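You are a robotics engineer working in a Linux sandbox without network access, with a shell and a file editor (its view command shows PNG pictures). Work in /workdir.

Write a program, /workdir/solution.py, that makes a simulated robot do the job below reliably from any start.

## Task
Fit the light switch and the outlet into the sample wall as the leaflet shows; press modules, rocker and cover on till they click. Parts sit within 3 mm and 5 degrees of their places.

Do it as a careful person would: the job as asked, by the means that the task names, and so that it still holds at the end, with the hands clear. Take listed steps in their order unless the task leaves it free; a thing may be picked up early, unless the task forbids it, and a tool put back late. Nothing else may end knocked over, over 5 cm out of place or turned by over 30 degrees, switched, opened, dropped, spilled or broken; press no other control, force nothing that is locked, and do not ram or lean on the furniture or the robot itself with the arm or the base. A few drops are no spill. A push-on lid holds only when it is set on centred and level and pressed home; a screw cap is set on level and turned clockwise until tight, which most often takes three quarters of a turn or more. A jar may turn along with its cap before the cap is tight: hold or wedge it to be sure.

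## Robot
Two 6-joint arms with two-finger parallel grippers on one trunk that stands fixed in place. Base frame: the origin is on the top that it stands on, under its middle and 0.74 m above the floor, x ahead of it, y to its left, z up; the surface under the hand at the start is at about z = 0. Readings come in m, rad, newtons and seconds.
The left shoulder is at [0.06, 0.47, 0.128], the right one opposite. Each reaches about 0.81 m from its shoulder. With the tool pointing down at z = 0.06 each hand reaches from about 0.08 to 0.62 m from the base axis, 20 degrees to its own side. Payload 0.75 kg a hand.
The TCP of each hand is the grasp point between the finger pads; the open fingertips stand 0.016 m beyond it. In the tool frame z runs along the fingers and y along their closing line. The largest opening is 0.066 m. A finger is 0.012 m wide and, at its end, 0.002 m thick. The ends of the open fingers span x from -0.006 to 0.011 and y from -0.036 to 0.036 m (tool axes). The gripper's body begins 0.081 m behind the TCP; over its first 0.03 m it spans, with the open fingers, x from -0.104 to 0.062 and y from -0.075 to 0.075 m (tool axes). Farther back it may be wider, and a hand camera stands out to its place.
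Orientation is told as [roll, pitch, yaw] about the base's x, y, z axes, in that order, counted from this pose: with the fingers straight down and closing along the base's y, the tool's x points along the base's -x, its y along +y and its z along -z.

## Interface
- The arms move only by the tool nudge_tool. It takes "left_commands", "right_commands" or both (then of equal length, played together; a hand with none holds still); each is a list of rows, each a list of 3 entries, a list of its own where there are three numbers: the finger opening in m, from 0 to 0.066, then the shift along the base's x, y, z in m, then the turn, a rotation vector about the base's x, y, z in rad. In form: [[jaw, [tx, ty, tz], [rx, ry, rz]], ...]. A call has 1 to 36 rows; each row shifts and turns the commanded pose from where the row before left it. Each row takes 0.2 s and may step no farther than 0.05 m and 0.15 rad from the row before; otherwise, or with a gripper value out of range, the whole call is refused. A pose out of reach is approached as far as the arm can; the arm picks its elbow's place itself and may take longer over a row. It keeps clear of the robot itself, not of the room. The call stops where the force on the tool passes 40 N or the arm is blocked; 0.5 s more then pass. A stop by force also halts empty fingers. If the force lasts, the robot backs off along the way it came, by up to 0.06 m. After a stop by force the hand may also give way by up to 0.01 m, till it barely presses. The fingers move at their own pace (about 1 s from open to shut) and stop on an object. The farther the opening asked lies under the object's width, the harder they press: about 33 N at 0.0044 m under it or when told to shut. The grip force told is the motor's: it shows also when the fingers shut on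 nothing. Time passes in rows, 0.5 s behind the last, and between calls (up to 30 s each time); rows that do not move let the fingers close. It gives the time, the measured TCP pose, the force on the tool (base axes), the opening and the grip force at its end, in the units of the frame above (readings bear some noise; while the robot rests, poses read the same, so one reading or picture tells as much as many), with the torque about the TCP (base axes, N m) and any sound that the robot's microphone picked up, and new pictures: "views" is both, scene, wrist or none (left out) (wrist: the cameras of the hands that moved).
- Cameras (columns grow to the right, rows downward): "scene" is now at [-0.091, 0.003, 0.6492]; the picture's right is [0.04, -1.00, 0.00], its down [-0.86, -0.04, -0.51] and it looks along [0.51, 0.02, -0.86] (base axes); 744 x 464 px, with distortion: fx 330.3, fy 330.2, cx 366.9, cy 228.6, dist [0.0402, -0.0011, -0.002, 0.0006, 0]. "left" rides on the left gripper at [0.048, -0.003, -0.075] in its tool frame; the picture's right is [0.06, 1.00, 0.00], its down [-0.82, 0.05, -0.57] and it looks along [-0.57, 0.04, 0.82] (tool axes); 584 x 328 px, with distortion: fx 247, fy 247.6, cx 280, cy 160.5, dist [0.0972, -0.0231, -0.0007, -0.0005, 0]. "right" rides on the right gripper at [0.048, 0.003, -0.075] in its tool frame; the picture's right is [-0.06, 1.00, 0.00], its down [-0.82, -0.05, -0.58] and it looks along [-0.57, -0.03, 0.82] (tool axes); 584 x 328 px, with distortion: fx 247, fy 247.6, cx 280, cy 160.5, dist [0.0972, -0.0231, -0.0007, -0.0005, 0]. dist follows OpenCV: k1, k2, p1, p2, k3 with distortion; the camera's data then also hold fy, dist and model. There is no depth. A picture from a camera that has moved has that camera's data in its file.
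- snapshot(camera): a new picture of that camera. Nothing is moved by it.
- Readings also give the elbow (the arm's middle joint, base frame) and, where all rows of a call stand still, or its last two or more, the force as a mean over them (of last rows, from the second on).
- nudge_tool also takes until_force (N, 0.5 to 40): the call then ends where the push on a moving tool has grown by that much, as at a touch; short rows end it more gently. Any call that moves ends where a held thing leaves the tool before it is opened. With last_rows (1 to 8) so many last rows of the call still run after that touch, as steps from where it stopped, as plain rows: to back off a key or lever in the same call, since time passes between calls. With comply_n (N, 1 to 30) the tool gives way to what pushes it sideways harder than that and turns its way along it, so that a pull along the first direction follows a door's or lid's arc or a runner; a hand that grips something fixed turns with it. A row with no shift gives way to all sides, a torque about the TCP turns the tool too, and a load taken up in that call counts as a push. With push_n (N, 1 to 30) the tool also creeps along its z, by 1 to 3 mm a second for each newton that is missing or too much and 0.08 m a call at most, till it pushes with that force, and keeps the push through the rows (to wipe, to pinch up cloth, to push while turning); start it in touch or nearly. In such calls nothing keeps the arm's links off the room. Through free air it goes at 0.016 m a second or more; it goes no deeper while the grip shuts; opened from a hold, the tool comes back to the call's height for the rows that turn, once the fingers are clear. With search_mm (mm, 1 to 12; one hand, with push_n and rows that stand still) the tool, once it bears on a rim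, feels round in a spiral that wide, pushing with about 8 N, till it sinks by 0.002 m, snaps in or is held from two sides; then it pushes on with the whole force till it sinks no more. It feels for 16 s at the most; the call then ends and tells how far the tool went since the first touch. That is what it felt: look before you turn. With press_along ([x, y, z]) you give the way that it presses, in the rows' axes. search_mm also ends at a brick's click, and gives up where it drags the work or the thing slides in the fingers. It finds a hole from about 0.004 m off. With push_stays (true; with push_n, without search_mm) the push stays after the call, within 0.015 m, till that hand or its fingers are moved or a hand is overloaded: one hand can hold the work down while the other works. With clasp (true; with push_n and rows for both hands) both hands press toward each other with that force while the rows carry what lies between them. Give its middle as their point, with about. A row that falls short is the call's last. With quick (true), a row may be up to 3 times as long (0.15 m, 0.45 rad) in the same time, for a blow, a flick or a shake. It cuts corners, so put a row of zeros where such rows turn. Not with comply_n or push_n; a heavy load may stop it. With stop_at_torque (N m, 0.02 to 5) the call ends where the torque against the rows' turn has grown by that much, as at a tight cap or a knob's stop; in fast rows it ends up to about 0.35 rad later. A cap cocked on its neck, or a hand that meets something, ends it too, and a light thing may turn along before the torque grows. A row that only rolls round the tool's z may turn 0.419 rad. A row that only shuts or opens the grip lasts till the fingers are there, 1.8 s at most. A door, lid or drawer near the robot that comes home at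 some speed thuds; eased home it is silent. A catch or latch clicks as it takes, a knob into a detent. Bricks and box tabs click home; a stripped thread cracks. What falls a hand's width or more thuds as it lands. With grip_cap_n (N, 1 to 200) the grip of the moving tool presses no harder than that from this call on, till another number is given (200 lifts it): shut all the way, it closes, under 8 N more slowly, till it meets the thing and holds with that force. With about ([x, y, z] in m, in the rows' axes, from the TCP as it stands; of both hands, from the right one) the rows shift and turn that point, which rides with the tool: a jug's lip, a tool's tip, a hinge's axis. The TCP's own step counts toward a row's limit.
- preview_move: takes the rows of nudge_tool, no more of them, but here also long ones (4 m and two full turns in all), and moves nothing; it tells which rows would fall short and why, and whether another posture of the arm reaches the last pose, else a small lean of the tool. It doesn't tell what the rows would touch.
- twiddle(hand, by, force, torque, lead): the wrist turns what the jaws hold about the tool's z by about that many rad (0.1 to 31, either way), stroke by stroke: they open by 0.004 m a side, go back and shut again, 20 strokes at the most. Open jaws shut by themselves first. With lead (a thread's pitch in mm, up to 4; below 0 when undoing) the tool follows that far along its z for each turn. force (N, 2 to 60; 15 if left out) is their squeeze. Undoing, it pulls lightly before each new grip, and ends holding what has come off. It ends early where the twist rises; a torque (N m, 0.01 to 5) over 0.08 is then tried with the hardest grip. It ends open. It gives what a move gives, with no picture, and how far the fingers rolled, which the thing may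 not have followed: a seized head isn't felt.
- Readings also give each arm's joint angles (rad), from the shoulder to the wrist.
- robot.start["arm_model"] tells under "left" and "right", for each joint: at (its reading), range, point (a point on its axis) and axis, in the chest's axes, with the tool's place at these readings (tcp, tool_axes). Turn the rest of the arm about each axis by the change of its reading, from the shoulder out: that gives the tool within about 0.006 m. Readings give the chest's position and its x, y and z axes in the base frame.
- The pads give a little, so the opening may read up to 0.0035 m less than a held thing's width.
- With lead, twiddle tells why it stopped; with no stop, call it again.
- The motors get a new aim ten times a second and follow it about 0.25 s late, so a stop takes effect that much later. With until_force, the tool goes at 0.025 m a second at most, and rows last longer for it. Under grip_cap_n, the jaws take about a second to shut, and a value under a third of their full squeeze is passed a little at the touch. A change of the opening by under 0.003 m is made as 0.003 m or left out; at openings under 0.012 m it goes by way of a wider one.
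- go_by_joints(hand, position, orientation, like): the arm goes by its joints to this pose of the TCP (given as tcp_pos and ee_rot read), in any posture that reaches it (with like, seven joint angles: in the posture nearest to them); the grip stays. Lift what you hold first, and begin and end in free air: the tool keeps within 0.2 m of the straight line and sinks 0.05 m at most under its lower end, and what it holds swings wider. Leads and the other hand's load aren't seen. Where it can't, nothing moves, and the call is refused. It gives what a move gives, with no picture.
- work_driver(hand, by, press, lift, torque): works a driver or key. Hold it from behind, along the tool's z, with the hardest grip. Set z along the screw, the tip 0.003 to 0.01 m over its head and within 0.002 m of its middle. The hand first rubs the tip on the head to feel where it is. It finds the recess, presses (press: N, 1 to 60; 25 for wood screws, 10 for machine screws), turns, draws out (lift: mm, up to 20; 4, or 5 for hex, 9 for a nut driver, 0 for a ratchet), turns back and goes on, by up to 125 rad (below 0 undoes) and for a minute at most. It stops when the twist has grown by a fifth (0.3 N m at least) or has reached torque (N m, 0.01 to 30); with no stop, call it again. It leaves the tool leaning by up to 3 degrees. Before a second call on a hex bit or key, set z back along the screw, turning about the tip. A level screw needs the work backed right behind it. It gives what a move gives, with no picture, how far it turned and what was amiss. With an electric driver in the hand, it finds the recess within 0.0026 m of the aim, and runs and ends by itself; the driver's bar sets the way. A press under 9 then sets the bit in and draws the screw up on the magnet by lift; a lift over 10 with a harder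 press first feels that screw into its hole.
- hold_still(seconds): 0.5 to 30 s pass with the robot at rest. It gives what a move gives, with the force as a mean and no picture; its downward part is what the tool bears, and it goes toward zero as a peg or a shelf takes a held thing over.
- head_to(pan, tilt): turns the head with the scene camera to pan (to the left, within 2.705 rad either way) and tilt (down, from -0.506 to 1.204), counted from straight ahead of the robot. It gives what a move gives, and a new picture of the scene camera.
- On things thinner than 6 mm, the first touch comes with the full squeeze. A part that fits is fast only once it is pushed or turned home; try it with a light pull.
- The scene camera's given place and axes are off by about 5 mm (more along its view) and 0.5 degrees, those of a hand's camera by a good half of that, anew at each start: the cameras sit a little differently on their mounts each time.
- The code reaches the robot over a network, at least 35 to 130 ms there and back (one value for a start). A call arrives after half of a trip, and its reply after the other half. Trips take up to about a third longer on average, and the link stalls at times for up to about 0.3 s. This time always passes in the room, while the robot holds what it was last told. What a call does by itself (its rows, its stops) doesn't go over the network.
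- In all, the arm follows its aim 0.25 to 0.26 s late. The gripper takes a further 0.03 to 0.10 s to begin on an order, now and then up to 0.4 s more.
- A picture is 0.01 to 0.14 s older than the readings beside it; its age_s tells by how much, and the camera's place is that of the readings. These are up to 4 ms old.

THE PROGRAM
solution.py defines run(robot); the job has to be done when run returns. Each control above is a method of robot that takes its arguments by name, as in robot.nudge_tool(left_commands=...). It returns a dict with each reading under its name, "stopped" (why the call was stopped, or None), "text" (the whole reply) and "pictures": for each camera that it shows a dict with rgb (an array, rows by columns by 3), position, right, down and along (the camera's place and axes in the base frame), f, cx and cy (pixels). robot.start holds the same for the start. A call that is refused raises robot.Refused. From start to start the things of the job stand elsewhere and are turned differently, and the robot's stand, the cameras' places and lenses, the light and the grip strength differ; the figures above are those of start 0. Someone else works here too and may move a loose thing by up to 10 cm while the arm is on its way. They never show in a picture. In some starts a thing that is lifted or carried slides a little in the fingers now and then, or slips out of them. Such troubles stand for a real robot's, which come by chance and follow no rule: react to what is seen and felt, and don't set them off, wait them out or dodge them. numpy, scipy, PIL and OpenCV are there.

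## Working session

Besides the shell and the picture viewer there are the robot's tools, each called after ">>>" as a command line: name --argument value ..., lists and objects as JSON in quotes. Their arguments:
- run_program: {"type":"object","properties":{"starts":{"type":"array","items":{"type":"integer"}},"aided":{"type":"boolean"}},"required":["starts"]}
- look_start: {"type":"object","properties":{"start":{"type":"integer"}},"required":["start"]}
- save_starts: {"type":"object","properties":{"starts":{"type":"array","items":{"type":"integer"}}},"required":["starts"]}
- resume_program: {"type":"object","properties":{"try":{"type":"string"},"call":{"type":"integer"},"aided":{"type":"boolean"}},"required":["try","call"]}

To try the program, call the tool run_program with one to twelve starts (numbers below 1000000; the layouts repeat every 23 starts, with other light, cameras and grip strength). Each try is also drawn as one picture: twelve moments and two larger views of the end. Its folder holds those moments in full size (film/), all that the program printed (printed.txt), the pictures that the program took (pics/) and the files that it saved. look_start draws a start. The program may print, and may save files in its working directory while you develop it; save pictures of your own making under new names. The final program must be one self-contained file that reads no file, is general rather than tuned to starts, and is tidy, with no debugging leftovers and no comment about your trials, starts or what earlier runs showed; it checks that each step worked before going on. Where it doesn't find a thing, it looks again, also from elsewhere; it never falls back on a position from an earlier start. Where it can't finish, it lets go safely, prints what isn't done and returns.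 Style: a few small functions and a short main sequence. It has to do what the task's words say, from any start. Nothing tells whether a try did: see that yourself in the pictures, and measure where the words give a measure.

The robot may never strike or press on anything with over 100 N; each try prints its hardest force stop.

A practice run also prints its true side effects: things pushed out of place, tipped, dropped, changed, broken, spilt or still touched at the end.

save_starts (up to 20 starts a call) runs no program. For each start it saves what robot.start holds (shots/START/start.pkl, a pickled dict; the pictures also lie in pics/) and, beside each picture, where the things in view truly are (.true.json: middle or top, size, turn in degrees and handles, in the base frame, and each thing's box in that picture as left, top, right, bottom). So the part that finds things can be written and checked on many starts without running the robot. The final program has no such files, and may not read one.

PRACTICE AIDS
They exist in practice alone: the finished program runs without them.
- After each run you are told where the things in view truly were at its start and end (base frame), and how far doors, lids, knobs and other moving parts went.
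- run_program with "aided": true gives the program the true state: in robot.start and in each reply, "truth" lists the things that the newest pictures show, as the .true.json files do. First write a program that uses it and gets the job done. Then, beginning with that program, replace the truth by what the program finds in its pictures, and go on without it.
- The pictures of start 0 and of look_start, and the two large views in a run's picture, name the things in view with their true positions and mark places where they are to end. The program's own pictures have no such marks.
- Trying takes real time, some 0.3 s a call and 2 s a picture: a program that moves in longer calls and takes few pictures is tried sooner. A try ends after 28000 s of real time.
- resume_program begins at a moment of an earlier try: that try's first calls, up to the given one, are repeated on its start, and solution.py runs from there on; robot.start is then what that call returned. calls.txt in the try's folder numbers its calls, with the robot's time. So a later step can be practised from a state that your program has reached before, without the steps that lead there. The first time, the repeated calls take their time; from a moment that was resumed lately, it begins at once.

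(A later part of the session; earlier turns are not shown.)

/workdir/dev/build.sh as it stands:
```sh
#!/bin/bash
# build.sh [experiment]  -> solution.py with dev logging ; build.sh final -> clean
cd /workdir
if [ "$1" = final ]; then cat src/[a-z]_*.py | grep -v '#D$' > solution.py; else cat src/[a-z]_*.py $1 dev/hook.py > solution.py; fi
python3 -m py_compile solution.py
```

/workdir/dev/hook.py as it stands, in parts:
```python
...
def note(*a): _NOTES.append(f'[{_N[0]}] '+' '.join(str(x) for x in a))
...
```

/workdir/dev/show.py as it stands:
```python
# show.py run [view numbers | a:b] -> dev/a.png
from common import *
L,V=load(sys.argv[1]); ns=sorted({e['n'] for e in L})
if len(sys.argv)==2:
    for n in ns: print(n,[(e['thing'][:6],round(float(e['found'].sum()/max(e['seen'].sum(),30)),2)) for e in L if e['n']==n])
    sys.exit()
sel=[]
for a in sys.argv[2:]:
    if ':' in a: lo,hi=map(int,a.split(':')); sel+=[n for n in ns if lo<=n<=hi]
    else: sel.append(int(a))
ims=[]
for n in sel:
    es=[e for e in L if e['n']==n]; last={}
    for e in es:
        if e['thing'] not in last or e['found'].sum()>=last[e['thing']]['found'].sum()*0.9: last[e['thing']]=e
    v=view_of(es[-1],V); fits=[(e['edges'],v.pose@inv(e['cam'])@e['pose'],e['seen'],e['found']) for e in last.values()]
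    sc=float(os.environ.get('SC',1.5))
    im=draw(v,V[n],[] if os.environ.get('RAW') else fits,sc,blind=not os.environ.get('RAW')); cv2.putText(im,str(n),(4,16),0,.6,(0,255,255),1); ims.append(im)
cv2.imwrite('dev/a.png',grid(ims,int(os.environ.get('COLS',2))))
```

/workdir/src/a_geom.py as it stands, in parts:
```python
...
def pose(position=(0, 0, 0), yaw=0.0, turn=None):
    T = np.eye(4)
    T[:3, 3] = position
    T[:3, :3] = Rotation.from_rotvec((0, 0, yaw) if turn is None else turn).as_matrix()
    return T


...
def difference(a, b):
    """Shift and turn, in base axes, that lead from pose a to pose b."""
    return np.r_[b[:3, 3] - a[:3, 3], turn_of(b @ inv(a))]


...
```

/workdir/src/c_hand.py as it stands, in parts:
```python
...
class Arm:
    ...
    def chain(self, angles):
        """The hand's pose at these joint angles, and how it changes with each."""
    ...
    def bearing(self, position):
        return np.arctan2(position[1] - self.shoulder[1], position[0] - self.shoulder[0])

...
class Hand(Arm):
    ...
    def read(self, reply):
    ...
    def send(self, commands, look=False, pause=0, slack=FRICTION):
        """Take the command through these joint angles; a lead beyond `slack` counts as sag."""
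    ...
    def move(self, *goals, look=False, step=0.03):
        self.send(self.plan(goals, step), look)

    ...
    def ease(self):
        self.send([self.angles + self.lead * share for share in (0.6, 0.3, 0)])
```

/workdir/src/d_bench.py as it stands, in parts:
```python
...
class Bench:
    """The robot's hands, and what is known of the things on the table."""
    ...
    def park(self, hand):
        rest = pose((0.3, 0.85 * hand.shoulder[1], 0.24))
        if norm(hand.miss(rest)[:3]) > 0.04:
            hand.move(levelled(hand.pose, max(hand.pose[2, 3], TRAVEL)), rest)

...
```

```bash
cd /workdir && cat dev/exp4.py; python3 -c "import mujoco" ; nproc; grep -c CAUGHT runs/014*/notes.txt; grep -n "CAUGHT\|FITTED\|check\|TROUBLE" runs/014_start[1345]/notes.txt | cut -c1-200
```

```text
_insert=insert
def insert(bench, hand):
    part=hand.part
    if part in (SWITCH,OUTLET): return _insert(bench,hand)
    seat = nearest_turn(hand, bench.seat(part))
    hand.carry(levelled(hand.cargo, CARRY)); hand.error = hand.wall_error
    hand.carry(levelled(seat, CARRY), look=True); see_held(hand); see_wall(bench, hand, span=12)
    hand.carry(up((part.entry + 6) * MM) @ seat, step=0.006)
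    for k in range(5):
        aim=seat@pose((1.3*MM*np.cos(k*1.257+.3),1.3*MM*np.sin(k*1.257+.3),0))
        line_up(bench,hand,up((part.entry+4)*MM)@aim)
        lower(hand,aim,part.entry-3)
        a=hand.miss(seat)*U; t=hand.reply['clock']
        r=hand.robot.nudge_tool(**{hand.side+'_commands':[[hand.opening,[0,0,0],[0,0,0]]]*2},push_n=6,search_mm=3,views='wrist')
        hand.read(r)
        h0=hand.held.copy()
        note('SEARCH',part.name,a,'->',hand.miss(seat)*U,r[hand.side+'_force'],round(r['clock']-t,1),[l for l in r['text'].split('\n') if 'touch' in l or 'felt' in l or 'search' in l.lower()],r['stopped'])
        see_held(hand)
        for _ in range(8):
            if height(hand,seat)>part.entry+3: break
            hand.trim(hand.cargo,sink=-4*MM)
        note('   lifted',_,hand.miss(seat)*U)
        hand.ease()
    return _insert(bench,hand)
2
runs/014_start0/notes.txt:0
runs/014_start1/notes.txt:23
runs/014_start2/notes.txt:0
runs/014_start3/notes.txt:0
runs/014_start4/notes.txt:0
runs/014_start5/notes.txt:5
runs/014_start1/notes.txt:43:[13]   check switch module 0.82 [-0.13  0.04  0.18 -0.37  0.33  0.4 ] [0.09 0.09 0.23 0.43 0.3  0.18]
runs/014_start1/notes.txt:44:[13] FITTED switch module True
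runs/014_start1/notes.txt:49:[15] TROUBLE the outlet module is not where it was seen
runs/014_start1/notes.txt:94:[25]   check outlet module 0.84 [ 0.16 -0.49  0.24 -0.69 -0.04 -0.69] [0.11 0.09 0.23 0.4  0.39 0.18]
runs/014_start1/notes.txt:95:[25] FITTED outlet module True
runs/014_start1/notes.txt:125:[35] CAUGHT frame [-0.45 -0.94 -8.29 -0.16  0.37 -0.06]
runs/014_start1/notes.txt:142:[36] CAUGHT frame [-0.95  0.   -6.05 -0.04 -0.47  0.08]
runs/014_start1/notes.txt:157:[37] CAUGHT frame [ 0.46 -0.25 -8.    0.13  0.58  0.  ]
runs/014_start1/notes.txt:172:[38] CAUGHT frame [-1.47 -1.25 -8.31 -0.26  0.38 -0.02]
runs/014_start1/notes.txt:188:[39] CAUGHT frame [-0.13 -0.79 -7.57  0.37 -0.48 -0.01]
runs/014_start1/notes.txt:207:[41]   check frame 1.0 [ 0.04  0.14  0.81  0.08 -0.38 -0.04] [0.06 0.04 0.09 0.19 0.12 0.06]
runs/014_start1/notes.txt:208:[41] FITTED frame False
runs/014_start1/notes.txt:228:[47] CAUGHT rocker [ 0.42 -0.01 -9.26 -0.4  -0.33  0.01]
runs/014_start1/notes.txt:239:[48] CAUGHT rocker [ 0.45 -0.98 -8.77  0.74  0.62 -0.29]
runs/014_start1/notes.txt:254:[49] CAUGHT rocker [ 0.45  0.13 -7.2   0.64 -0.68  0.09]
runs/014_start1/notes.txt:266:[50] CAUGHT rocker [-1.23 -0.01 -9.46  1.14  0.18  0.12]
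runs/014_start1/notes.txt:276:[51] CAUGHT rocker [ 0.45 -1.15 -9.25 -0.18  0.39  0.06]
runs/014_start1/notes.txt:290:[52] CAUGHT rocker [-0.16 -0.27 -8.37  0.08 -0.17 -0.14]
runs/014_start1/notes.txt:291:[52] TROUBLE the rocker does not go into its opening
runs/014_start1/notes.txt:315:[59] CAUGHT rocker [ 0.27 -0.13 -8.45  0.2   0.27  0.02]
runs/014_start1/notes.txt:329:[60] CAUGHT rocker [ 0.01 -0.35 -8.97  0.29  0.05  0.08]
runs/014_start1/notes.txt:342:[61] CAUGHT rocker [ 0.71 -0.37 -9.31  0.78 -0.44  0.04]
runs/014_start1/notes.txt:356:[62] CAUGHT rocker [-1.33 -0.48 -8.55 -0.62 -0.1   0.14]
runs/014_start1/notes.txt:369:[63] CAUGHT rocker [-0.26 -0.96 -9.44  1.14 -0.64 -0.03]
runs/014_start1/notes.txt:382:[64] CAUGHT rocker [-0.06  0.52 -6.73  0.86 -0.38 -0.26]
runs/014_start1/notes.txt:383:[64] TROUBLE the rocker does not go into its opening
runs/014_start1/notes.txt:409:[71] CAUGHT rocker [ 0.24 -0.86 -8.98  0.56  0.14 -0.42]
runs/014_start1/notes.txt:422:[72] CAUGHT rocker [-0.4   0.26 -6.19  0.83 -0.26 -0.1 ]
runs/014_start1/notes.txt:434:[73] CAUGHT rocker [ 0.9   0.12 -9.6   0.8   0.54 -0.07]
runs/014_start1/notes.txt:446:[74] CAUGHT rocker [-1.68 -0.76 -8.65  0.16 -0.22  0.06]
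runs/014_start1/notes.txt:459:[75] CAUGHT rocker [  0.02  -0.99 -10.     0.28   0.25   0.05]
runs/014_start1/notes.txt:477:[76] CAUGHT rocker [-0.13  0.56 -4.99  0.09 -0.17 -0.12]
runs/014_start1/notes.txt:478:[76] TROUBLE the rocker does not go into its opening
runs/014_start1/notes.txt:505:[84]   check rocker 1.0 [ 0.01 -0.71  1.45  0.38 -0.28 -0.23] [0.25 0.06 0.24 0.64 0.71 0.21]
runs/014_start1/notes.txt:518:[85]   check rocker 1.0 [-0.21 -0.5   0.12  0.48 -0.45  0.38] [0.27 0.07 0.26 0.69 0.78 0.21]
runs/014_start1/notes.txt:519:[85] FITTED rocker True
runs/014_start1/notes.txt:551:[92]   check cover 1.0 [-0.1   0.04  0.46 -0.   -0.   -0.98] [0.11 0.07 0.23 0.57 0.45 0.22]
runs/014_start1/notes.txt:563:[93]   check cover 1.0 [ 0.01  0.18 -1.34  0.21  0.02 -1.08] [0.11 0.07 0.23 0.55 0.45 0.22]
runs/014_start1/notes.txt:564:[93] FITTED cover True
runs/014_start3/notes.txt:12:[6] TROUBLE the switch module is not where it was seen
runs/014_start3/notes.txt:20:[8] TROUBLE the switch module is not where it was seen
runs/014_start3/notes.txt:28:[10] TROUBLE the switch module is not where it was seen
runs/014_start3/notes.txt:36:[12] TROUBLE the switch module is not where it was seen
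runs/014_start4/notes.txt:40:[12]   check switch module 0.86 [ 0.09 -0.05  0.31 -0.18 -0.01  0.28] [0.08 0.07 0.22 0.37 0.31 0.17]
runs/014_start4/notes.txt:41:[12] FITTED switch module True
runs/014_start4/notes.txt:71:[19]   check outlet module 0.87 [ 0.14 -0.54  0.15 -0.77 -0.1  -0.51] [0.09 0.09 0.2  0.4  0.35 0.16]
runs/014_start4/notes.txt:72:[19] FITTED outlet module True
runs/014_start4/notes.txt:106:[30]   check frame 1.0 [ 0.13  0.08  0.56  0.1  -0.29  0.14] [0.07 0.05 0.08 0.18 0.13 0.06]
runs/014_start4/notes.txt:107:[30] FITTED frame False
runs/014_start4/notes.txt:145:[38]   check rocker 1.0 [-0.44 -1.08  2.31  0.35  0.01 -0.41] [0.35 0.07 0.27 0.71 0.9  0.22]
runs/014_start4/notes.txt:159:[39]   check rocker 1.0 [-0.32 -0.71  0.87  0.64  0.02 -0.2 ] [0.33 0.07 0.26 0.73 0.91 0.21]
runs/014_start4/notes.txt:160:[39] FITTED rocker True
runs/014_start4/notes.txt:183:[46]   check cover 1.0 [-0.23  0.17  0.44 -0.19 -0.2  -0.02] [0.12 0.08 0.24 0.53 0.44 0.23]
runs/014_start4/notes.txt:197:[47]   check cover 1.0 [-0.22  0.1  -1.01 -0.   -0.14 -0.3 ] [0.12 0.08 0.25 0.53 0.43 0.24]
runs/014_start4/notes.txt:198:[47] FITTED cover True
runs/014_start5/notes.txt:40:[12]   check switch module 0.82 [-0.06  0.06  0.39 -0.38  0.08  0.56] [0.09 0.09 0.22 0.43 0.37 0.17]
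runs/014_start5/notes.txt:41:[12] FITTED switch module True
runs/014_start5/notes.txt:84:[24]   check outlet module 0.91 [0.17 0.14 0.27 0.74 0.06 0.38] [0.09 0.09 0.2  0.39 0.34 0.17]
runs/014_start5/notes.txt:85:[24] FITTED outlet module True
runs/014_start5/notes.txt:107:[30] CAUGHT frame [-0.73  0.62 -7.95  0.32 -0.58  0.02]
runs/014_start5/notes.txt:120:[31] CAUGHT frame [-0.69  0.74 -8.32  0.58 -0.27  0.06]
runs/014_start5/notes.txt:143:[33]   check frame 0.98 [-0.19 -0.11  5.45 -0.14  6.82  0.27] [0.06 0.27 0.12 0.41 0.13 0.15]
runs/014_start5/notes.txt:144:[33] FITTED frame False
runs/014_start5/notes.txt:167:[43] TROUBLE the wall is not seen from the hand
runs/014_start5/notes.txt:190:[50] CAUGHT rocker [-0.66 -0.01 -8.08 -0.09 -0.4   0.2 ]
runs/014_start5/notes.txt:205:[51] CAUGHT rocker [-0.7   0.45 -7.89  0.1  -0.12 -0.01]
runs/014_start5/notes.txt:226:[53]   check rocker 0.99 [-0.54  1.04  2.66 -0.32  0.04  0.5 ] [0.32 0.07 0.27 0.71 0.91 0.21]
runs/014_start5/notes.txt:239:[54]   check rocker 1.0 [-0.18  0.82  1.24 -0.66 -0.    0.03] [0.33 0.07 0.26 0.7  0.91 0.21]
runs/014_start5/notes.txt:240:[54] FITTED rocker True
runs/014_start5/notes.txt:272:[64] CAUGHT cover [ 0.51 -0.47 -7.44  0.11 -0.07 -0.08]
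runs/014_start5/notes.txt:298:[66]   check cover 1.0 [-0.08 -0.09  1.23  0.37 -0.24  0.49] [0.12 0.08 0.23 0.55 0.45 0.23]
runs/014_start5/notes.txt:309:[67]   check cover 1.0 [-0.16 -0.26 -0.78 -0.2   0.03  0.95] [0.12 0.08 0.23 0.52 0.43 0.23]
runs/014_start5/notes.txt:310:[67] FITTED cover True
```

```bash
cd /workdir && cat runs/014_start4/notes.txt | cut -c1-150 | tail -n 95; python3 dev/show.py 014_start4 | tail -n 32
```

```text
[30]   check frame 1.0 [ 0.13  0.08  0.56  0.1  -0.29  0.14] [0.07 0.05 0.08 0.18 0.13 0.06]
[30] FITTED frame False
[30] fetch rocker right False 0.332 0.547 187.4
[31]   see rocker 0.76 [-5.13  6.55  1.13  0.27 -0.77  1.4 ]
[31]   key [0. 1.]
[32]   see rocker 0.98 [ 1.91  0.53 -0.3   0.69  1.65  0.59]
[32]     settle 2 [ 0.7   0.46  0.39  0.42 -0.18 -0.18]
[33]   see rocker 0.95 [-0.15 -0.03 -0.11  0.1   0.43  0.1 ]
[33]     settle 1 [ 0.04  0.27  0.09 -0.03  0.08 -0.17]
[33]   width 0.0541 0.055
[34]   held 0.95 [-0.27 -0.03  0.24  0.51  0.01 -0.01] [-0.18 -0.03 -4.35]
[35]   held 0.92 [-0.04 -0.03  0.02 -0.14  0.25 -0.08] [-0.22 -0.06 -4.33]
[35]   wall 0.89 149 [-0.06 -0.33 -0.36  0.15  0.36  0.17] [0.06 0.12 0.16 0.15 0.1  0.1 ]
[35]     settle 8 [-0.39 -0.63 -1.69 -0.5  -0.25  0.04]
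[36]   held 0.9 [ 0.34 -0.08 -0.22 -0.38  0.62 -0.21] [ 0.12 -0.14 -4.56]
[36]   wall 0.85 151 [-0.1  -0.49  0.01  0.05 -0.08 -0.06] [0.06 0.11 0.12 0.12 0.08 0.1 ]
[36]     off [-0.56 -1.48 -1.53  0.17  0.04  0.19]
[36]     settle 3 [ 0.31  0.12 -1.94  0.45 -0.19 -0.11]
[37]   held 0.92 [-0.44  0.07  0.31  0.26 -0.78  0.2 ] [-0.32 -0.06 -4.24]
[37]   wall 0.85 130 [-0.1  -0.2   0.01  0.11  0.04 -0.1 ] [0.16 0.11 0.13 0.12 0.11 0.12]
[37]     off [ 0.34  0.34 -2.28 -0.21 -0.42 -0.4 ]
[37]     settle 7 [ 0.05 -0.02 -3.47 -0.36 -0.28  0.23]
[37]     lower [ -0.42   0.22 -15.38  -0.26  -0.18  -0.23] [1.8, 4.3, 1.0]
[37]     lower [ -0.17   0.12 -15.37  -0.25  -0.29  -0.  ] [-2.1, -3.9, -0.8]
[37]     lower [ -0.21  -0.56 -14.86  -0.48  -0.18   0.01] [2.6, 5.9, 1.8]
[37]     lower [ -0.3   -0.25 -13.26  -0.48  -0.17   0.18] [2.3, 3.4, 1.4]
[37]     lower [  0.1   -0.05 -12.26  -0.48  -0.17   0.18] [1.6, 5.9, 2.0]
[37]     lower [ 1.59  2.25 -9.72  0.43 -0.81 -0.25] [-4.6, -8.7, -1.2]
[37]     lower [ 0.11  0.66 -7.7   0.15 -0.52 -0.01] [-3.9, -7.8, -0.3]
[37]     lower [-0.27  0.22 -4.91  0.32 -0.57 -0.02] [-4.9, -10.9, -0.9]
[37]     lower [-0.59 -0.3  -4.81  0.26 -0.52 -0.02] [-4.9, -10.6, -0.3]
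[37]     lower [-0.54 -0.32 -4.81  0.21 -0.63  0.1 ] [-1.9, -2.7, 2.5]
[37]     lower [-0.54 -0.32 -4.81  0.21 -0.63  0.1 ] [-1.2, -2.8, 3.6]
[37]     lower [-0.51 -0.15 -4.9   0.14 -0.81 -0.24] [-2.9, -5.7, 4.0]
[37]     lower [-0.46 -0.14 -4.9   0.15 -0.86  0.1 ] [-3.1, -5.5, 5.3]
[37]     lower [-0.46 -0.14 -4.9   0.15 -0.86  0.1 ] [-1.8, -3.0, 6.7]
[37]     lower [-0.48 -0.15 -4.8   0.15 -0.86 -0.13] [1.6, 3.5, 13.0]
[37]     lower [-0.46 -0.24 -4.8   0.15 -0.86  0.1 ] [-2.4, -5.6, 10.7]
[38]   wall 0.94 190 [ 0.56 -0.17  0.94 -0.47  0.17  0.17] [0.14 0.1  0.22 0.17 0.14 0.1 ]
[38]   check rocker 1.0 [-0.44 -1.08  2.31  0.35  0.01 -0.41] [0.35 0.07 0.27 0.71 0.9  0.22]
[38]     settle 5 [ 0.13 -0.53  1.25  0.26  0.01 -0.21]
[38]     lower [-0.06  0.65 -7.77  0.55  0.02 -0.1 ] [-1.2, -3.1, 0.7]
[38]     lower [ 0.98  0.71 -4.08  0.79 -0.37  0.29] [-3.3, -6.9, 0.4]
[38]     lower [ 0.64 -1.43 -3.44  0.27 -0.26  0.19] [-1.8, -5.0, 0.7]
[38]     lower [ 0.66 -0.39 -1.58  0.78 -0.38  0.06] [-1.2, -1.4, 1.5]
[38]     lower [ 0.11 -0.15 -1.5   0.94  0.13 -0.23] [-3.2, -5.5, 3.1]
[38]     lower [ 0.12 -0.13 -1.4   1.01  0.14 -0.01] [-2.1, -5.3, 3.9]
[38]     lower [ 0.12 -0.41 -1.31  1.06  0.14 -0.01] [-2.8, -7.5, 5.8]
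[38]     lower [ 0.06 -0.57 -1.32  1.24  0.02  0.05] [-2.0, -2.4, 8.9]
[38]     press 15 12.9 [-2.5, -6.4, 12.8] [297.54 -12.2   68.31] [-0.02  1.12  0.  ] False
[38]   !! right snap None 257.8
[38]     press 15 16.4 [-0.3, 0.5, 16.4] [297.34 -12.43  67.62] [-0.02  1.23  0.  ] True
[39]   wall 0.91 187 [-0.09 -0.03 -0.04 -0.01 -0.07 -0.13] [0.13 0.1  0.22 0.17 0.14 0.11]
[39]   check rocker 1.0 [-0.32 -0.71  0.87  0.64  0.02 -0.2 ] [0.33 0.07 0.26 0.73 0.91 0.21]
[39] FITTED rocker True
[39] fetch cover right False 0.294 0.493 261.4
[40]   see cover 0.86 [ -0.16 -13.53  -0.67  -2.32   0.3   -0.84]
[40]   key [0. 1.]
[41]   see cover 0.97 [-0.69  2.38 -0.52  0.15 -1.08  0.87]
[41]     settle 1 [-0.26  0.89  0.49  0.17  0.04  0.26]
[42]   see cover 0.92 [ 0.13  0.73 -0.04 -0.18 -0.64  0.14]
[42]     settle 0 [ 0.13 -0.22 -0.15 -0.11 -0.61 -0.11]
[42]   width 0.0541 0.055
[43]   held 0.9 [ 0.08 -0.09  0.05  0.14 -0.69 -0.23] [  0.98  -0.09 -14.6 ]
[44]   held 0.82 [-0.16  0.08  0.07 -0.14  0.12  0.1 ] [  0.82  -0.01 -14.54]
[44]   wall 0.88 371 [ 0.01 -0.42 -0.95  0.1  -0.18  0.12] [0.05 0.07 0.11 0.12 0.06 0.05]
[44]     settle 1 [-0.27  0.12  0.01  0.16 -0.02 -0.27]
[45]   held 0.95 [ 0.05 -0.14  0.15 -0.33  0.3  -0.15] [  0.88  -0.15 -14.39]
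[45]   wall 0.81 429 [-0.27  0.4   0.4   0.05  0.15  0.11] [0.05 0.06 0.1  0.11 0.05 0.05]
[45]     off [-0.46  0.56  1.52  0.51  0.47  0.15]
[45]     settle 8 [0.25 0.35 4.52 0.68 0.24 0.09]
[45]     lower [ -0.26   0.44 -10.62   1.25   0.07   0.07] [-2.9, -5.5, 0.6]
[45]     down [ 0.34  0.12 -4.98  0.62  0.07  0.1 ]
[45]     lower [ 0.55 -0.3  -4.46  0.39 -0.17 -0.01] [-0.7, 0.9, 8.2]
[45]     lower [ 0.55 -0.3  -4.36  0.39 -0.17 -0.01] [-2.7, -2.9, 8.0]
[45]     lower [ 0.29 -0.35 -4.17  0.5  -0.05 -0.13] [-4.5, -4.0, 9.3]
[46]   wall 0.84 479 [ 0.68 -0.5   0.58 -0.24 -0.09  0.1 ] [0.1  0.04 0.12 0.11 0.07 0.05]
[46]   check cover 1.0 [-0.23  0.17  0.44 -0.19 -0.2  -0.02] [0.12 0.08 0.24 0.53 0.44 0.23]
[46]     settle 2 [ 0.52 -0.06  0.57  0.13  0.15 -0.18]
[46]     lower [-0.09  0.07 -7.04  0.24  0.21 -0.19] [-0.4, 0.7, 1.9]
[46]     lower [-0.79 -0.86 -4.83  0.13  0.21 -0.12] [0.3, 1.9, 2.8]
[46]     lower [ 0.13  1.09 -1.87  0.72 -0.06  0.37] [-0.7, -1.3, 1.6]
[46]     lower [-0.73 -0.38 -0.55  0.43  0.05  0.09] [-1.0, -1.4, 3.9]
[46]     lower [-0.73 -0.38 -0.45  0.43  0.05  0.09] [-0.8, -1.7, 6.5]
[46]     lower [-0.6  -0.28 -0.35  0.43 -0.07  0.09] [-2.3, -4.7, 6.0]
[46]     lower [-0.68 -0.19 -0.34  0.42 -0.24 -0.25] [-1.8, -2.8, 8.0]
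[46]     lower [-0.64 -0.16 -0.25  0.54 -0.36 -0.14] [-2.6, -5.9, 9.6]
[46]     press 15 14.2 [-1.1, -1.7, 13.5] [298.45 -83.39  67.24] [ 0.52  0.38 -0.  ] False
[46]   !! right snap None 314.9
[46]     press 20 17.5 [-0.5, -0.9, 17.5] [298.75 -83.41  66.34] [0.52 0.43 0.  ] True
[47]   wall 0.84 482 [-0.23 -0.11  0.05 -0.04  0.04 -0.04] [0.11 0.04 0.12 0.11 0.07 0.05]
[47]   check cover 1.0 [-0.22  0.1  -1.01 -0.   -0.14 -0.3 ] [0.12 0.08 0.25 0.53 0.43 0.24]
[47] FITTED cover True
[47] ['switch module', 'outlet module', 'frame', 'rocker', 'cover']
[47] real 251 cpu 12
16 [('outlet', 1.0)]
17 [('outlet', 0.91), ('wall', 0.81)]
18 [('outlet', 0.91), ('wall', 0.82)]
19 [('wall', 0.85), ('outlet', 0.87)]
20 [('frame', 1.0)]
21 [('frame', 0.9)]
22 [('frame', 0.88)]
23 [('frame', 0.89)]
24 [('frame', 0.93)]
25 [('frame', 0.94)]
26 [('frame', 0.81)]
27 [('frame', 0.88)]
28 [('frame', 0.98), ('wall', 0.77)]
29 [('frame', 0.93), ('wall', 0.73)]
30 [('wall', 0.64), ('frame', 1.0)]
31 [('rocker', 0.76), ('rocker', 0.76), ('rocker', 1.0)]
32 [('rocker', 0.98)]
33 [('rocker', 0.95)]
34 [('rocker', 0.95)]
35 [('rocker', 0.92), ('wall', 0.89)]
36 [('rocker', 0.9), ('wall', 0.85)]
37 [('rocker', 0.92), ('wall', 0.85)]
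38 [('wall', 0.94), ('rocker', 1.0)]
39 [('wall', 0.91), ('rocker', 1.0)]
40 [('cover', 0.86), ('cover', 0.86), ('cover', 0.99)]
41 [('cover', 0.97)]
42 [('cover', 0.92)]
43 [('cover', 0.9)]
44 [('cover', 0.82), ('wall', 0.88)]
45 [('cover', 0.95), ('wall', 0.81)]
46 [('wall', 0.84), ('cover', 1.0)]
47 [('wall', 0.84), ('cover', 1.0)]
```

```bash
cd /workdir && cat > dev/exp6.py <<'EOF'

def run(robot):
    bench=Bench(robot)
    hand=bench.hands[0]; bench.park(bench.hands[1])
    for P in ((0.3,0.02,0.10),(0.3,0.2,0.10)):
        hand.move(pose(P,0.0)); hand.ease(); hand.send([],pause=3,slack=np.inf)
        b=hand.bearing(hand.reading[:3,3]); R=pose(yaw=-b)[:3,:3]
        p0=hand.reading.copy(); q0=hand.angles.copy()
        Z=[0.066,[0,0,0],[0,0,0]]
        for name,f in (('zero',lambda k:[Z]),('tiny',lambda k:[[0.066,[0,0,1e-6],[0,0,0]]]),('z0.1',lambda k:[[0.066,[0,0,1e-4*(-1)**k],[0,0,0]]]),
                       ('z0.5',lambda k:[[0.066,[0,0,5e-4*(-1)**k],[0,0,0]]]),('roll',lambda k:[[0.066,[0,0,0],[0,0,0.01*(-1)**k]]]),
                       ('zz',lambda k:[[0.066,[0,0,1e-3],[0,0,0]],[0.066,[0,0,-1e-3],[0,0,0]]])):
            rec=[]
            for k in range(8):
                r=robot.nudge_tool(left_commands=f(k)+[Z]*4); hand.read(r)
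                J=hand.chain(hand.angles)[1]
                F=np.array(r.get('left_mean force',r['left_force'])); M=np.array(r['left_moment'])
                rec.append(np.r_[R@difference(p0,hand.reading)[:3]*1e3,(hand.angles-q0)*1e3,R@F,R@M*10])
            note(name,'\n',np.round(rec,1))
    note(r['text'])
EOF
dev/build.sh dev/exp6.py
```

```text
(no output)
```

>>> run_program --starts '[1]'

```text
start 1: the program ran to its end; ended at 162 s after 103 calls; force stops 0; side effects: none; picture: runs/018_start1/film.png
truly, at the start (base frame, m): double frame middle [0.043, 0.188, 0.005], turned -143.0 degrees; switch module middle [0.338, 0.203, 0.018], turned -140.0 degrees; outlet module middle [0.3, -0.301, 0.018], turned 10.0 degrees; switch rocker middle [0.192, -0.261, 0.005], turned 109.0 degrees; outlet cover middle [0.407, -0.367, 0.01], turned -48.0 degrees; switch and outlet leaflet middle [0.565, -0.036, 0.133], turned -91.0 degrees
truly, at the end (base frame, m): double frame middle [0.043, 0.188, 0.005], turned -143.0 degrees; switch module middle [0.338, 0.203, 0.018], turned -140.0 degrees; outlet module middle [0.3, -0.301, 0.018], turned 10.0 degrees; switch rocker middle [0.192, -0.261, 0.005], turned 109.0 degrees; outlet cover middle [0.407, -0.367, 0.01], turned -48.0 degrees; new cartridge middle [0.25, -0.64, 0.032], turned -90.0 degrees; switch and outlet leaflet middle [0.565, -0.036, 0.133], turned -91.0 degrees
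```

```bash
cd /workdir && cat runs/018_start1/notes.txt
```

```text
[0] zero 
 [[-0.1 -0.   0.   0.1 -0.5  0.9  0.  -0.4  0.1 10.7 -0.1  1.2  0.2  1.2  0.3]
 [-0.3 -0.1  0.   0.2 -1.1  1.9  0.  -0.8  0.2  9.7  0.2  0.9  0.2  0.8  0.3]
 [-0.4 -0.   0.   0.1 -1.4  2.5  0.  -1.   0.1  8.8 -0.2  1.1  0.7  0.7  0. ]
 [-0.2 -0.1  0.2  0.3 -0.9  0.8  0.   0.1  0.3  8.5 -0.1  0.6  0.7  1.  -0.1]
 [-0.3 -0.1  0.2  0.2 -1.2  1.4  0.  -0.2  0.2  7.8 -0.   0.4  0.5  0.4  0.1]
 [-0.4 -0.1  0.3  0.2 -1.8  2.1  0.  -0.3  0.2  7.   0.1  0.4  0.2  0.9  0. ]
 [-0.4 -0.1  0.3  0.2 -1.8  2.1  0.  -0.3  0.2  6.8 -0.1  0.4  0.4  0.7  0. ]
 [-0.5 -0.1  0.4  0.1 -2.2  2.5  0.  -0.3  0.1  6.5 -0.1  0.6  0.4  0.6  0. ]]
[0] tiny 
 [[-0.6 -0.1  0.4  0.2 -2.8  3.4  0.  -0.6  0.2  6.1  0.2  0.1  0.4  0.7 -0.2]
 [-0.6 -0.1  0.5  0.2 -2.8  3.2  0.  -0.3  0.2  5.7 -0.2  0.2  0.3  0.5  0.1]
 [-0.6 -0.1  0.6  0.2 -2.9  2.9  0.  -0.1  0.2  5.1 -0.1  0.1  0.4  0.3  0.3]
 [-0.7 -0.1  0.6  0.1 -3.2  3.5  0.  -0.3  0.1  4.8  0.1  0.4  0.8 -0.1 -0.3]
 [-0.8 -0.2  0.7  0.3 -3.5  3.6  0.  -0.1  0.3  4.6 -0.2 -0.   0.   0.4  0. ]
 [-1.  -0.2  0.7  0.3 -4.4  5.2  0.  -0.8  0.3  4.3  0.   0.   0.1  0.8  0.5]
 [-1.1 -0.1  0.7  0.2 -4.7  5.8  0.  -1.   0.2  4.  -0.2  0.   0.2  0.4 -0.1]
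 [-1.1 -0.1  0.8  0.2 -4.8  5.5  0.  -0.7  0.2  3.5  0.1  0.   0.2  0.4  0.4]]
[0] z0.1 
 [[-1.1 -0.1  0.9 -0.  -5.5  6.5  0.5 -1.8 -0.1  3.5 -0.1 -0.3  0.7  0.4 -0.2]
 [-1.3 -0.1  0.3  0.2 -5.4  8.3  0.  -2.9  0.2 11.5  0.3  1.4  0.5  1.3  0.4]
 [-1.4 -0.1  0.3  0.2 -5.9  9.2  0.  -3.3  0.2 10.6 -0.   1.4  0.2  1.   0.3]
 [-1.5 -0.1  0.3 -0.2 -5.9  9.2  0.9 -2.8 -0.3 10.   0.2  1.1  0.5  0.5  0.4]
 [-1.8 -0.3  0.5  0.2 -7.  10.3  0.9 -2.8  0.1  6.4  0.2 -0.  -0.1  0.2 -0.4]
 [-1.9 -0.4  0.6  0.3 -7.6 11.   0.9 -2.9  0.2  5.8  0.  -0.4 -0.1 -0.2  0. ]
 [-2.  -0.3  0.7  0.2 -8.  11.3  0.9 -2.9  0.1  5.6 -0.1  0.   0.6 -0.9 -0.1]
 [-2.  -0.3  0.8  0.2 -8.  11.1  0.9 -2.6  0.1  1.9 -0.  -1.   0.2 -1.   0. ]]
[0] z0.5 
 [[ -2.   -0.4   0.9   0.4  -8.3  11.2   0.9  -2.4   0.3   6.4   0.   -0.   -0.2  -0.6  -0.3]
 [ -2.1  -0.4   1.    0.3  -8.7  11.5   0.9  -2.4   0.2   6.5   0.3   0.2   0.2  -0.1   0.2]
 [ -2.7  -0.3   1.1   0.2  -9.1  11.9   0.8  -0.1   0.1   2.8   0.2  -0.9   0.2  -0.5   0.2]
 [ -2.6  -0.3   1.2   0.3  -8.8  11.1   0.8   0.4   0.2   6.5  -0.2   0.4   0.3   1.1   0.4]
 [ -2.7  -0.3   1.3   0.2  -9.2  11.4   0.8   0.5   0.1   6.2   0.1   0.1   0.2   0.8   0.3]
 [ -2.7  -0.3   1.4  -0.2 -10.6  13.6   1.8  -2.   -0.4  -0.5   0.2  -1.3   0.1  -1.2   0. ]
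 [ -2.5  -0.3   1.6  -0.3 -10.2  12.2   1.8  -1.   -0.5  -1.    0.   -1.3   0.3  -0.7   0. ]
 [ -2.4  -0.6   1.8   0.4  -9.7  10.5   1.8   0.1   0.1  -0.4  -0.2  -1.4   0.5   0.4   0.2]]
[0] roll 
 [[ -3.6  -0.3   2.   -0.  -10.3  11.    1.3   5.6   6.8  -4.9   0.1  -2.   -0.7  -1.   -0.9]
 [ -3.6  -0.3   2.2   0.3 -10.8  11.2   0.3   5.4   2.3  -6.4   0.2  -2.3   0.8  -0.9   0.2]
 [ -2.5  -0.1   2.4   0.5 -10.2   9.4  -0.8   2.5   9.6  -0.4   0.5  -1.   -0.9   0.2  -0.7]
 [ -2.5  -0.4   2.6   0.4  -9.2   7.1   0.9   4.8   4.2  -3.3  -0.3  -2.    0.7  -1.2   1.1]
 [ -2.4  -0.7   2.8   0.5 -10.4   8.5   1.9   2.9   7.3  -3.2  -0.   -1.9   0.4  -1.2  -0.8]
 [ -3.4  -1.    2.8   0.6 -10.9   9.4   3.    6.5   4.2  -2.3  -0.2  -1.4  -0.6  -0.7   0.9]
 [ -1.8  -0.8   2.8   0.8 -11.1   9.7   1.6  -1.2   9.6   6.8   0.5   0.9  -0.7   0.7  -0.7]
 [ -2.4  -0.6   2.9   0.2 -10.6   8.5   1.9   3.1   7.   -2.2  -0.1  -1.2  -0.8  -0.9   0.8]]
[0] zz 
 [[ -2.8  -0.6   3.1   0.3 -10.4   7.4   1.8   6.1   5.1  -5.1  -0.2  -2.   -0.5  -0.5   0.9]
 [ -2.6  -0.6   3.3   0.3 -11.4   8.4   1.9   3.9   6.1  -1.9  -0.1  -0.4  -0.6   1.    0.6]
 [ -2.2  -0.6   3.3   0.4 -10.1   6.3   1.9   4.8   6.2   3.    0.    0.5  -0.8   0.6   0.7]
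 [ -2.3  -0.6   3.3   0.3 -10.5   6.9   1.9   4.5   6.1   0.9  -0.4  -0.   -0.8   0.4   0.8]
 [ -2.3  -0.6   3.3   0.3 -10.5   6.9   1.9   4.5   6.1   0.9  -0.1  -0.1  -0.8   0.4   0.7]
 [ -2.3  -0.6   3.4   0.3 -10.5   6.7   1.9   4.8   6.1   0.8  -0.2  -0.1  -0.2   0.5   0.9]
 [ -2.3  -0.6   3.4   0.3 -10.5   6.7   1.9   4.8   6.1  -0.9  -0.2  -0.9  -0.8  -1.4   0.6]
 [ -2.4  -0.7   3.7   0.5 -10.9   6.3   1.9   5.6   6.3  -0.7  -0.4  -0.8  -0.5  -0.5   0.9]]
[0] zero 
 [[ 0.   0.   0.1  0.  -0.1 -0.2 -0.   0.3  0.   4.8 -0.1 -0.4 -0.6  0.7  0.3]
 [-0.1  0.1  0.1 -0.2 -0.3  0.1 -0.   0.3 -0.2  4.5 -0.  -0.5 -0.2  0.3  0.4]
 [-0.1 -0.   0.2  0.  -0.7  0.2 -0.   0.5  0.   4.1  0.  -0.4 -0.3  0.5  0.3]
 [-0.2  0.1  0.2 -0.2 -0.9  0.4 -0.   0.4 -0.2  4.1 -0.1 -0.6 -0.3  0.4  0.4]
 [-0.2  0.   0.3 -0.9 -1.9  1.4  1.4 -1.  -1.4  3.9  0.1 -0.4 -0.1  0.2  0.4]
 [-0.3  0.   0.3 -0.9 -2.3  2.   1.4 -1.1 -1.4  3.7  0.  -0.3 -0.5  0.2  0.2]
 [-0.3  0.   0.4 -0.9 -2.5  1.8  1.4 -0.8 -1.4  3.2  0.1 -0.6 -0.2  0.6  0.6]
 [-0.3  0.   0.4 -0.9 -2.5  1.8  1.4 -0.8 -1.4  3.4  0.1 -0.7 -0.2  0.4  0.6]]
[0] tiny 
 [[-0.3  0.   0.5 -0.9 -2.6  1.6  1.4 -0.5 -1.4  3.3 -0.  -0.5 -0.4  0.5 -0.1]
 [-0.4  0.1  0.5 -1.1 -2.8  1.9  1.4 -0.5 -1.6  2.8 -0.  -0.5 -0.2  0.4  0.3]
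 [-0.5  0.   0.4 -0.9 -2.9  2.3  1.4 -0.9 -1.4  2.6  0.1 -0.5 -0.4  0.2  0.3]
 [-0.5  0.   0.4 -0.9 -2.9  2.3  1.4 -0.9 -1.4  2.7 -0.1 -0.7 -0.5  0.2  0.4]
 [-0.5  0.   0.5 -0.5 -3.4  2.7  0.7 -1.4 -0.7  2.7 -0.1 -0.6 -0.3  0.1  0.5]
 [-0.5  0.   0.5 -0.5 -3.4  2.7  0.7 -1.4 -0.7  2.4  0.  -0.6 -0.4  0.1  0.3]
 [-0.5  0.1  0.6 -0.6 -3.8  2.8  0.7 -1.1 -0.9  2.3  0.1 -0.4 -0.2  0.1  0.3]
 [-0.5  0.1  0.6 -0.6 -3.8  2.8  0.7 -1.1 -0.9  2.3  0.2 -0.8 -0.3  0.1  0.2]]
[0] z0.1 
 [[-0.5  0.1  0.7 -0.6 -3.9  2.5  0.7 -0.8 -0.9  2.1 -0.1 -0.4  0.1  0.3 -0.2]
 [-0.5  0.1  0.7 -0.6 -3.9  2.5  0.7 -0.8 -0.9  1.8  0.  -0.7 -0.1  0.1  0.1]
 [-0.5  0.1  0.8 -0.6 -4.   2.3  0.7 -0.5 -0.9  1.8  0.1 -0.6 -0.6  0.   0.1]
 [-0.5  0.1  0.8 -0.6 -4.   2.3  0.7 -0.5 -0.9  1.9  0.1 -0.3  0.   0.   0.2]
 [-0.6  0.2  0.9 -0.8 -4.3  2.4  0.7 -0.2 -1.1  3.8 -0.   0.1 -0.2  0.3  0. ]
 [-0.7  0.1  0.9 -0.6 -4.6  2.7  0.7 -0.3 -0.9  3.6 -0.2 -0.1 -0.5  0.5  0.4]
 [-0.8  0.2  0.9 -0.8 -4.8  3.   0.7 -0.4 -1.   3.9  0.1  0.   0.2  0.4  0.5]
 [-0.8  0.1  0.9 -0.6 -5.   3.3  0.6 -0.4 -0.8  3.3 -0.2 -0.1 -0.   0.6  0.5]]
[0] z0.5 
 [[-0.9  0.1  0.9 -0.8 -5.2  3.6  0.6 -0.5 -1.   3.2 -0.4 -0.3 -0.3 -0.   0.1]
 [-0.9  0.1  0.9 -0.8 -5.2  3.6  0.6 -0.5 -1.   2.7  0.  -0.2  0.2  0.7  0.3]
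 [-1.   0.1  0.9 -0.8 -5.6  4.1  0.6 -0.6 -1.   2.8  0.3 -0.2 -0.6  0.1  0.1]
 [-1.   0.1  1.  -0.8 -5.8  3.9  0.7 -0.3 -1.   2.7 -0.1 -0.3  0.1  0.1  0. ]
 [-1.   0.1  1.  -0.8 -5.8  3.9  0.7 -0.3 -1.   2.4 -0.2 -0.3  0.1  0.3  0.4]
 [-1.1  0.2  1.  -1.  -6.   4.2  0.7 -0.4 -1.2  2.3 -0.1 -0.4 -0.1  0.5  0.3]
 [-1.1  0.2  1.  -1.  -6.   4.2  0.7 -0.4 -1.2  2.   0.2 -0.7 -0.4 -0.2  0.1]
 [-1.2  0.1  1.1 -0.8 -6.3  4.3  0.7 -0.1 -1.   2.2 -0.1 -0.6  0.1  0.1  0.1]]
[0] roll 
 [[-1.2 -0.2  1.1 -0.3 -6.7  4.8  1.4 -1.  -0.8  2.1 -0.4 -0.4  0.7  0.7 -1. ]
 [-1.1 -0.5  1.2 -0.7 -7.3  5.2  3.6 -1.6 -3.   2.2 -0.7 -0.1  0.6  0.7  1. ]
 [-1.2 -0.4  1.2 -0.9 -7.5  5.5  3.6 -1.6 -3.2  2.2 -0.7 -0.3  0.4  0.2  1.1]
 [-0.7 -0.4  1.2 -1.3 -7.5  5.5  4.3 -3.8 -4.8  4.2 -0.6  0.6  0.7  0.7  0.9]
 [-1.4 -0.1  1.2 -1.5 -7.8  5.8  2.9 -1.  -0.5  1.  -0.2 -0.6 -1.  -1.  -0.5]
 [-1.6 -0.5  1.3 -1.5 -7.9  5.6  5.2 -0.  -3.3  2.5 -1.  -0.3  0.9  1.   0.8]
 [-1.2 -0.5  1.3 -1.4 -8.7  6.7  5.1 -3.1 -3.2  0.6 -0.8  0.1  0.6  1.2  0.7]
 [-1.2 -0.4  1.4 -1.6 -8.6  6.2  5.1 -2.7 -3.4  0.7 -0.7  0.2  0.6  1.4  0.6]]
[0] zz 
 [[ -1.2  -0.4   1.4  -1.8  -8.9   6.5   5.1  -2.8  -3.6   1.5  -0.5   0.3   0.2   0.6   0. ]
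 [ -1.9  -0.1   1.4  -2.3  -7.6   4.8   4.5   2.6  -9.8  -0.7  -0.3  -0.2  -0.9   0.4   1.3]
 [ -2.    0.2   1.4  -3.   -7.6   4.9   4.5   2.6 -12.6  -1.6  -0.6  -0.5  -0.6   1.    1.1]
 [ -1.9   0.3   1.5  -3.2  -7.5   4.4   4.5   3.  -12.8  -1.7  -0.8  -1.5  -0.6  -1.4   1.3]
 [ -1.9   0.3   1.6  -3.2  -7.6   4.2   4.5   3.3 -12.8  -0.9  -0.1  -0.   -0.3   0.8   0.3]
 [ -1.7   0.3   1.7  -3.3  -7.3   3.4   4.5   3.8 -12.8  -1.4   0.2  -1.6  -0.5  -1.2   0.2]
 [ -1.7   0.3   1.8  -3.3  -7.4   3.2   4.5   4.1 -12.8   1.   -0.3   0.4  -0.4   1.2   0.8]
 [ -1.7   0.4   1.8  -2.7  -8.1   4.    2.9   2.6 -11.7  -0.8  -0.2  -0.2  -0.2   0.5   0.7]]
[0] clock: 162.4
left_tcp_pos: [0.3029, 0.2015, 0.1179]
left_ee_rot: [-0.003, 0.004, -0.013]
left_force: [-0.3, 0.7, -0.8]
left_mean force: [-0.65, 0.46, -0.16]
left_moment: [0.02, 0.05, 0.07]
left_grip_width: 0.066
left_grasp_force: 0.0
left_joint angles: [0.833, 0.073, 0.0, 1.855, 0.007, 1.213, 0.817]
left_elbow: [0.1148, 0.4099, 0.4228]
right_tcp_pos: [0.2988, -0.4011, 0.2552]
right_ee_rot: [0.002, -0.002, 0.002]
right_force: [-0.1, 0.0, 0.5]
right_mean force: [0.12, -0.05, -0.04]
right_moment: [0.0, 0.01, -0.01]
right_grip_width: 0.066
right_grasp_force: 0.0
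right_joint angles: [0.279, -0.363, 0.0, 1.85, 0.002, 1.653, 0.276]
right_elbow: [0.011, -0.4841, 0.43]
left joints allow a turn about the tool's z of: [3.84, -2.094]
chest position: [0.0, 0.0002, 0.1281]
chest axes: [[1.0, 0.0, 0.0], [0.0, 1.0, 0.0], [0.0, 0.0, 1.0]]
head pan, tilt: [-0.171, 1.11]
[0] real 64 cpu 0
```

```bash
cd /workdir && RAW=1 SC=1.6 python3 dev/show.py 014_start4 15 16 37 38 42 44 45 46
```

```text
(no output)
```

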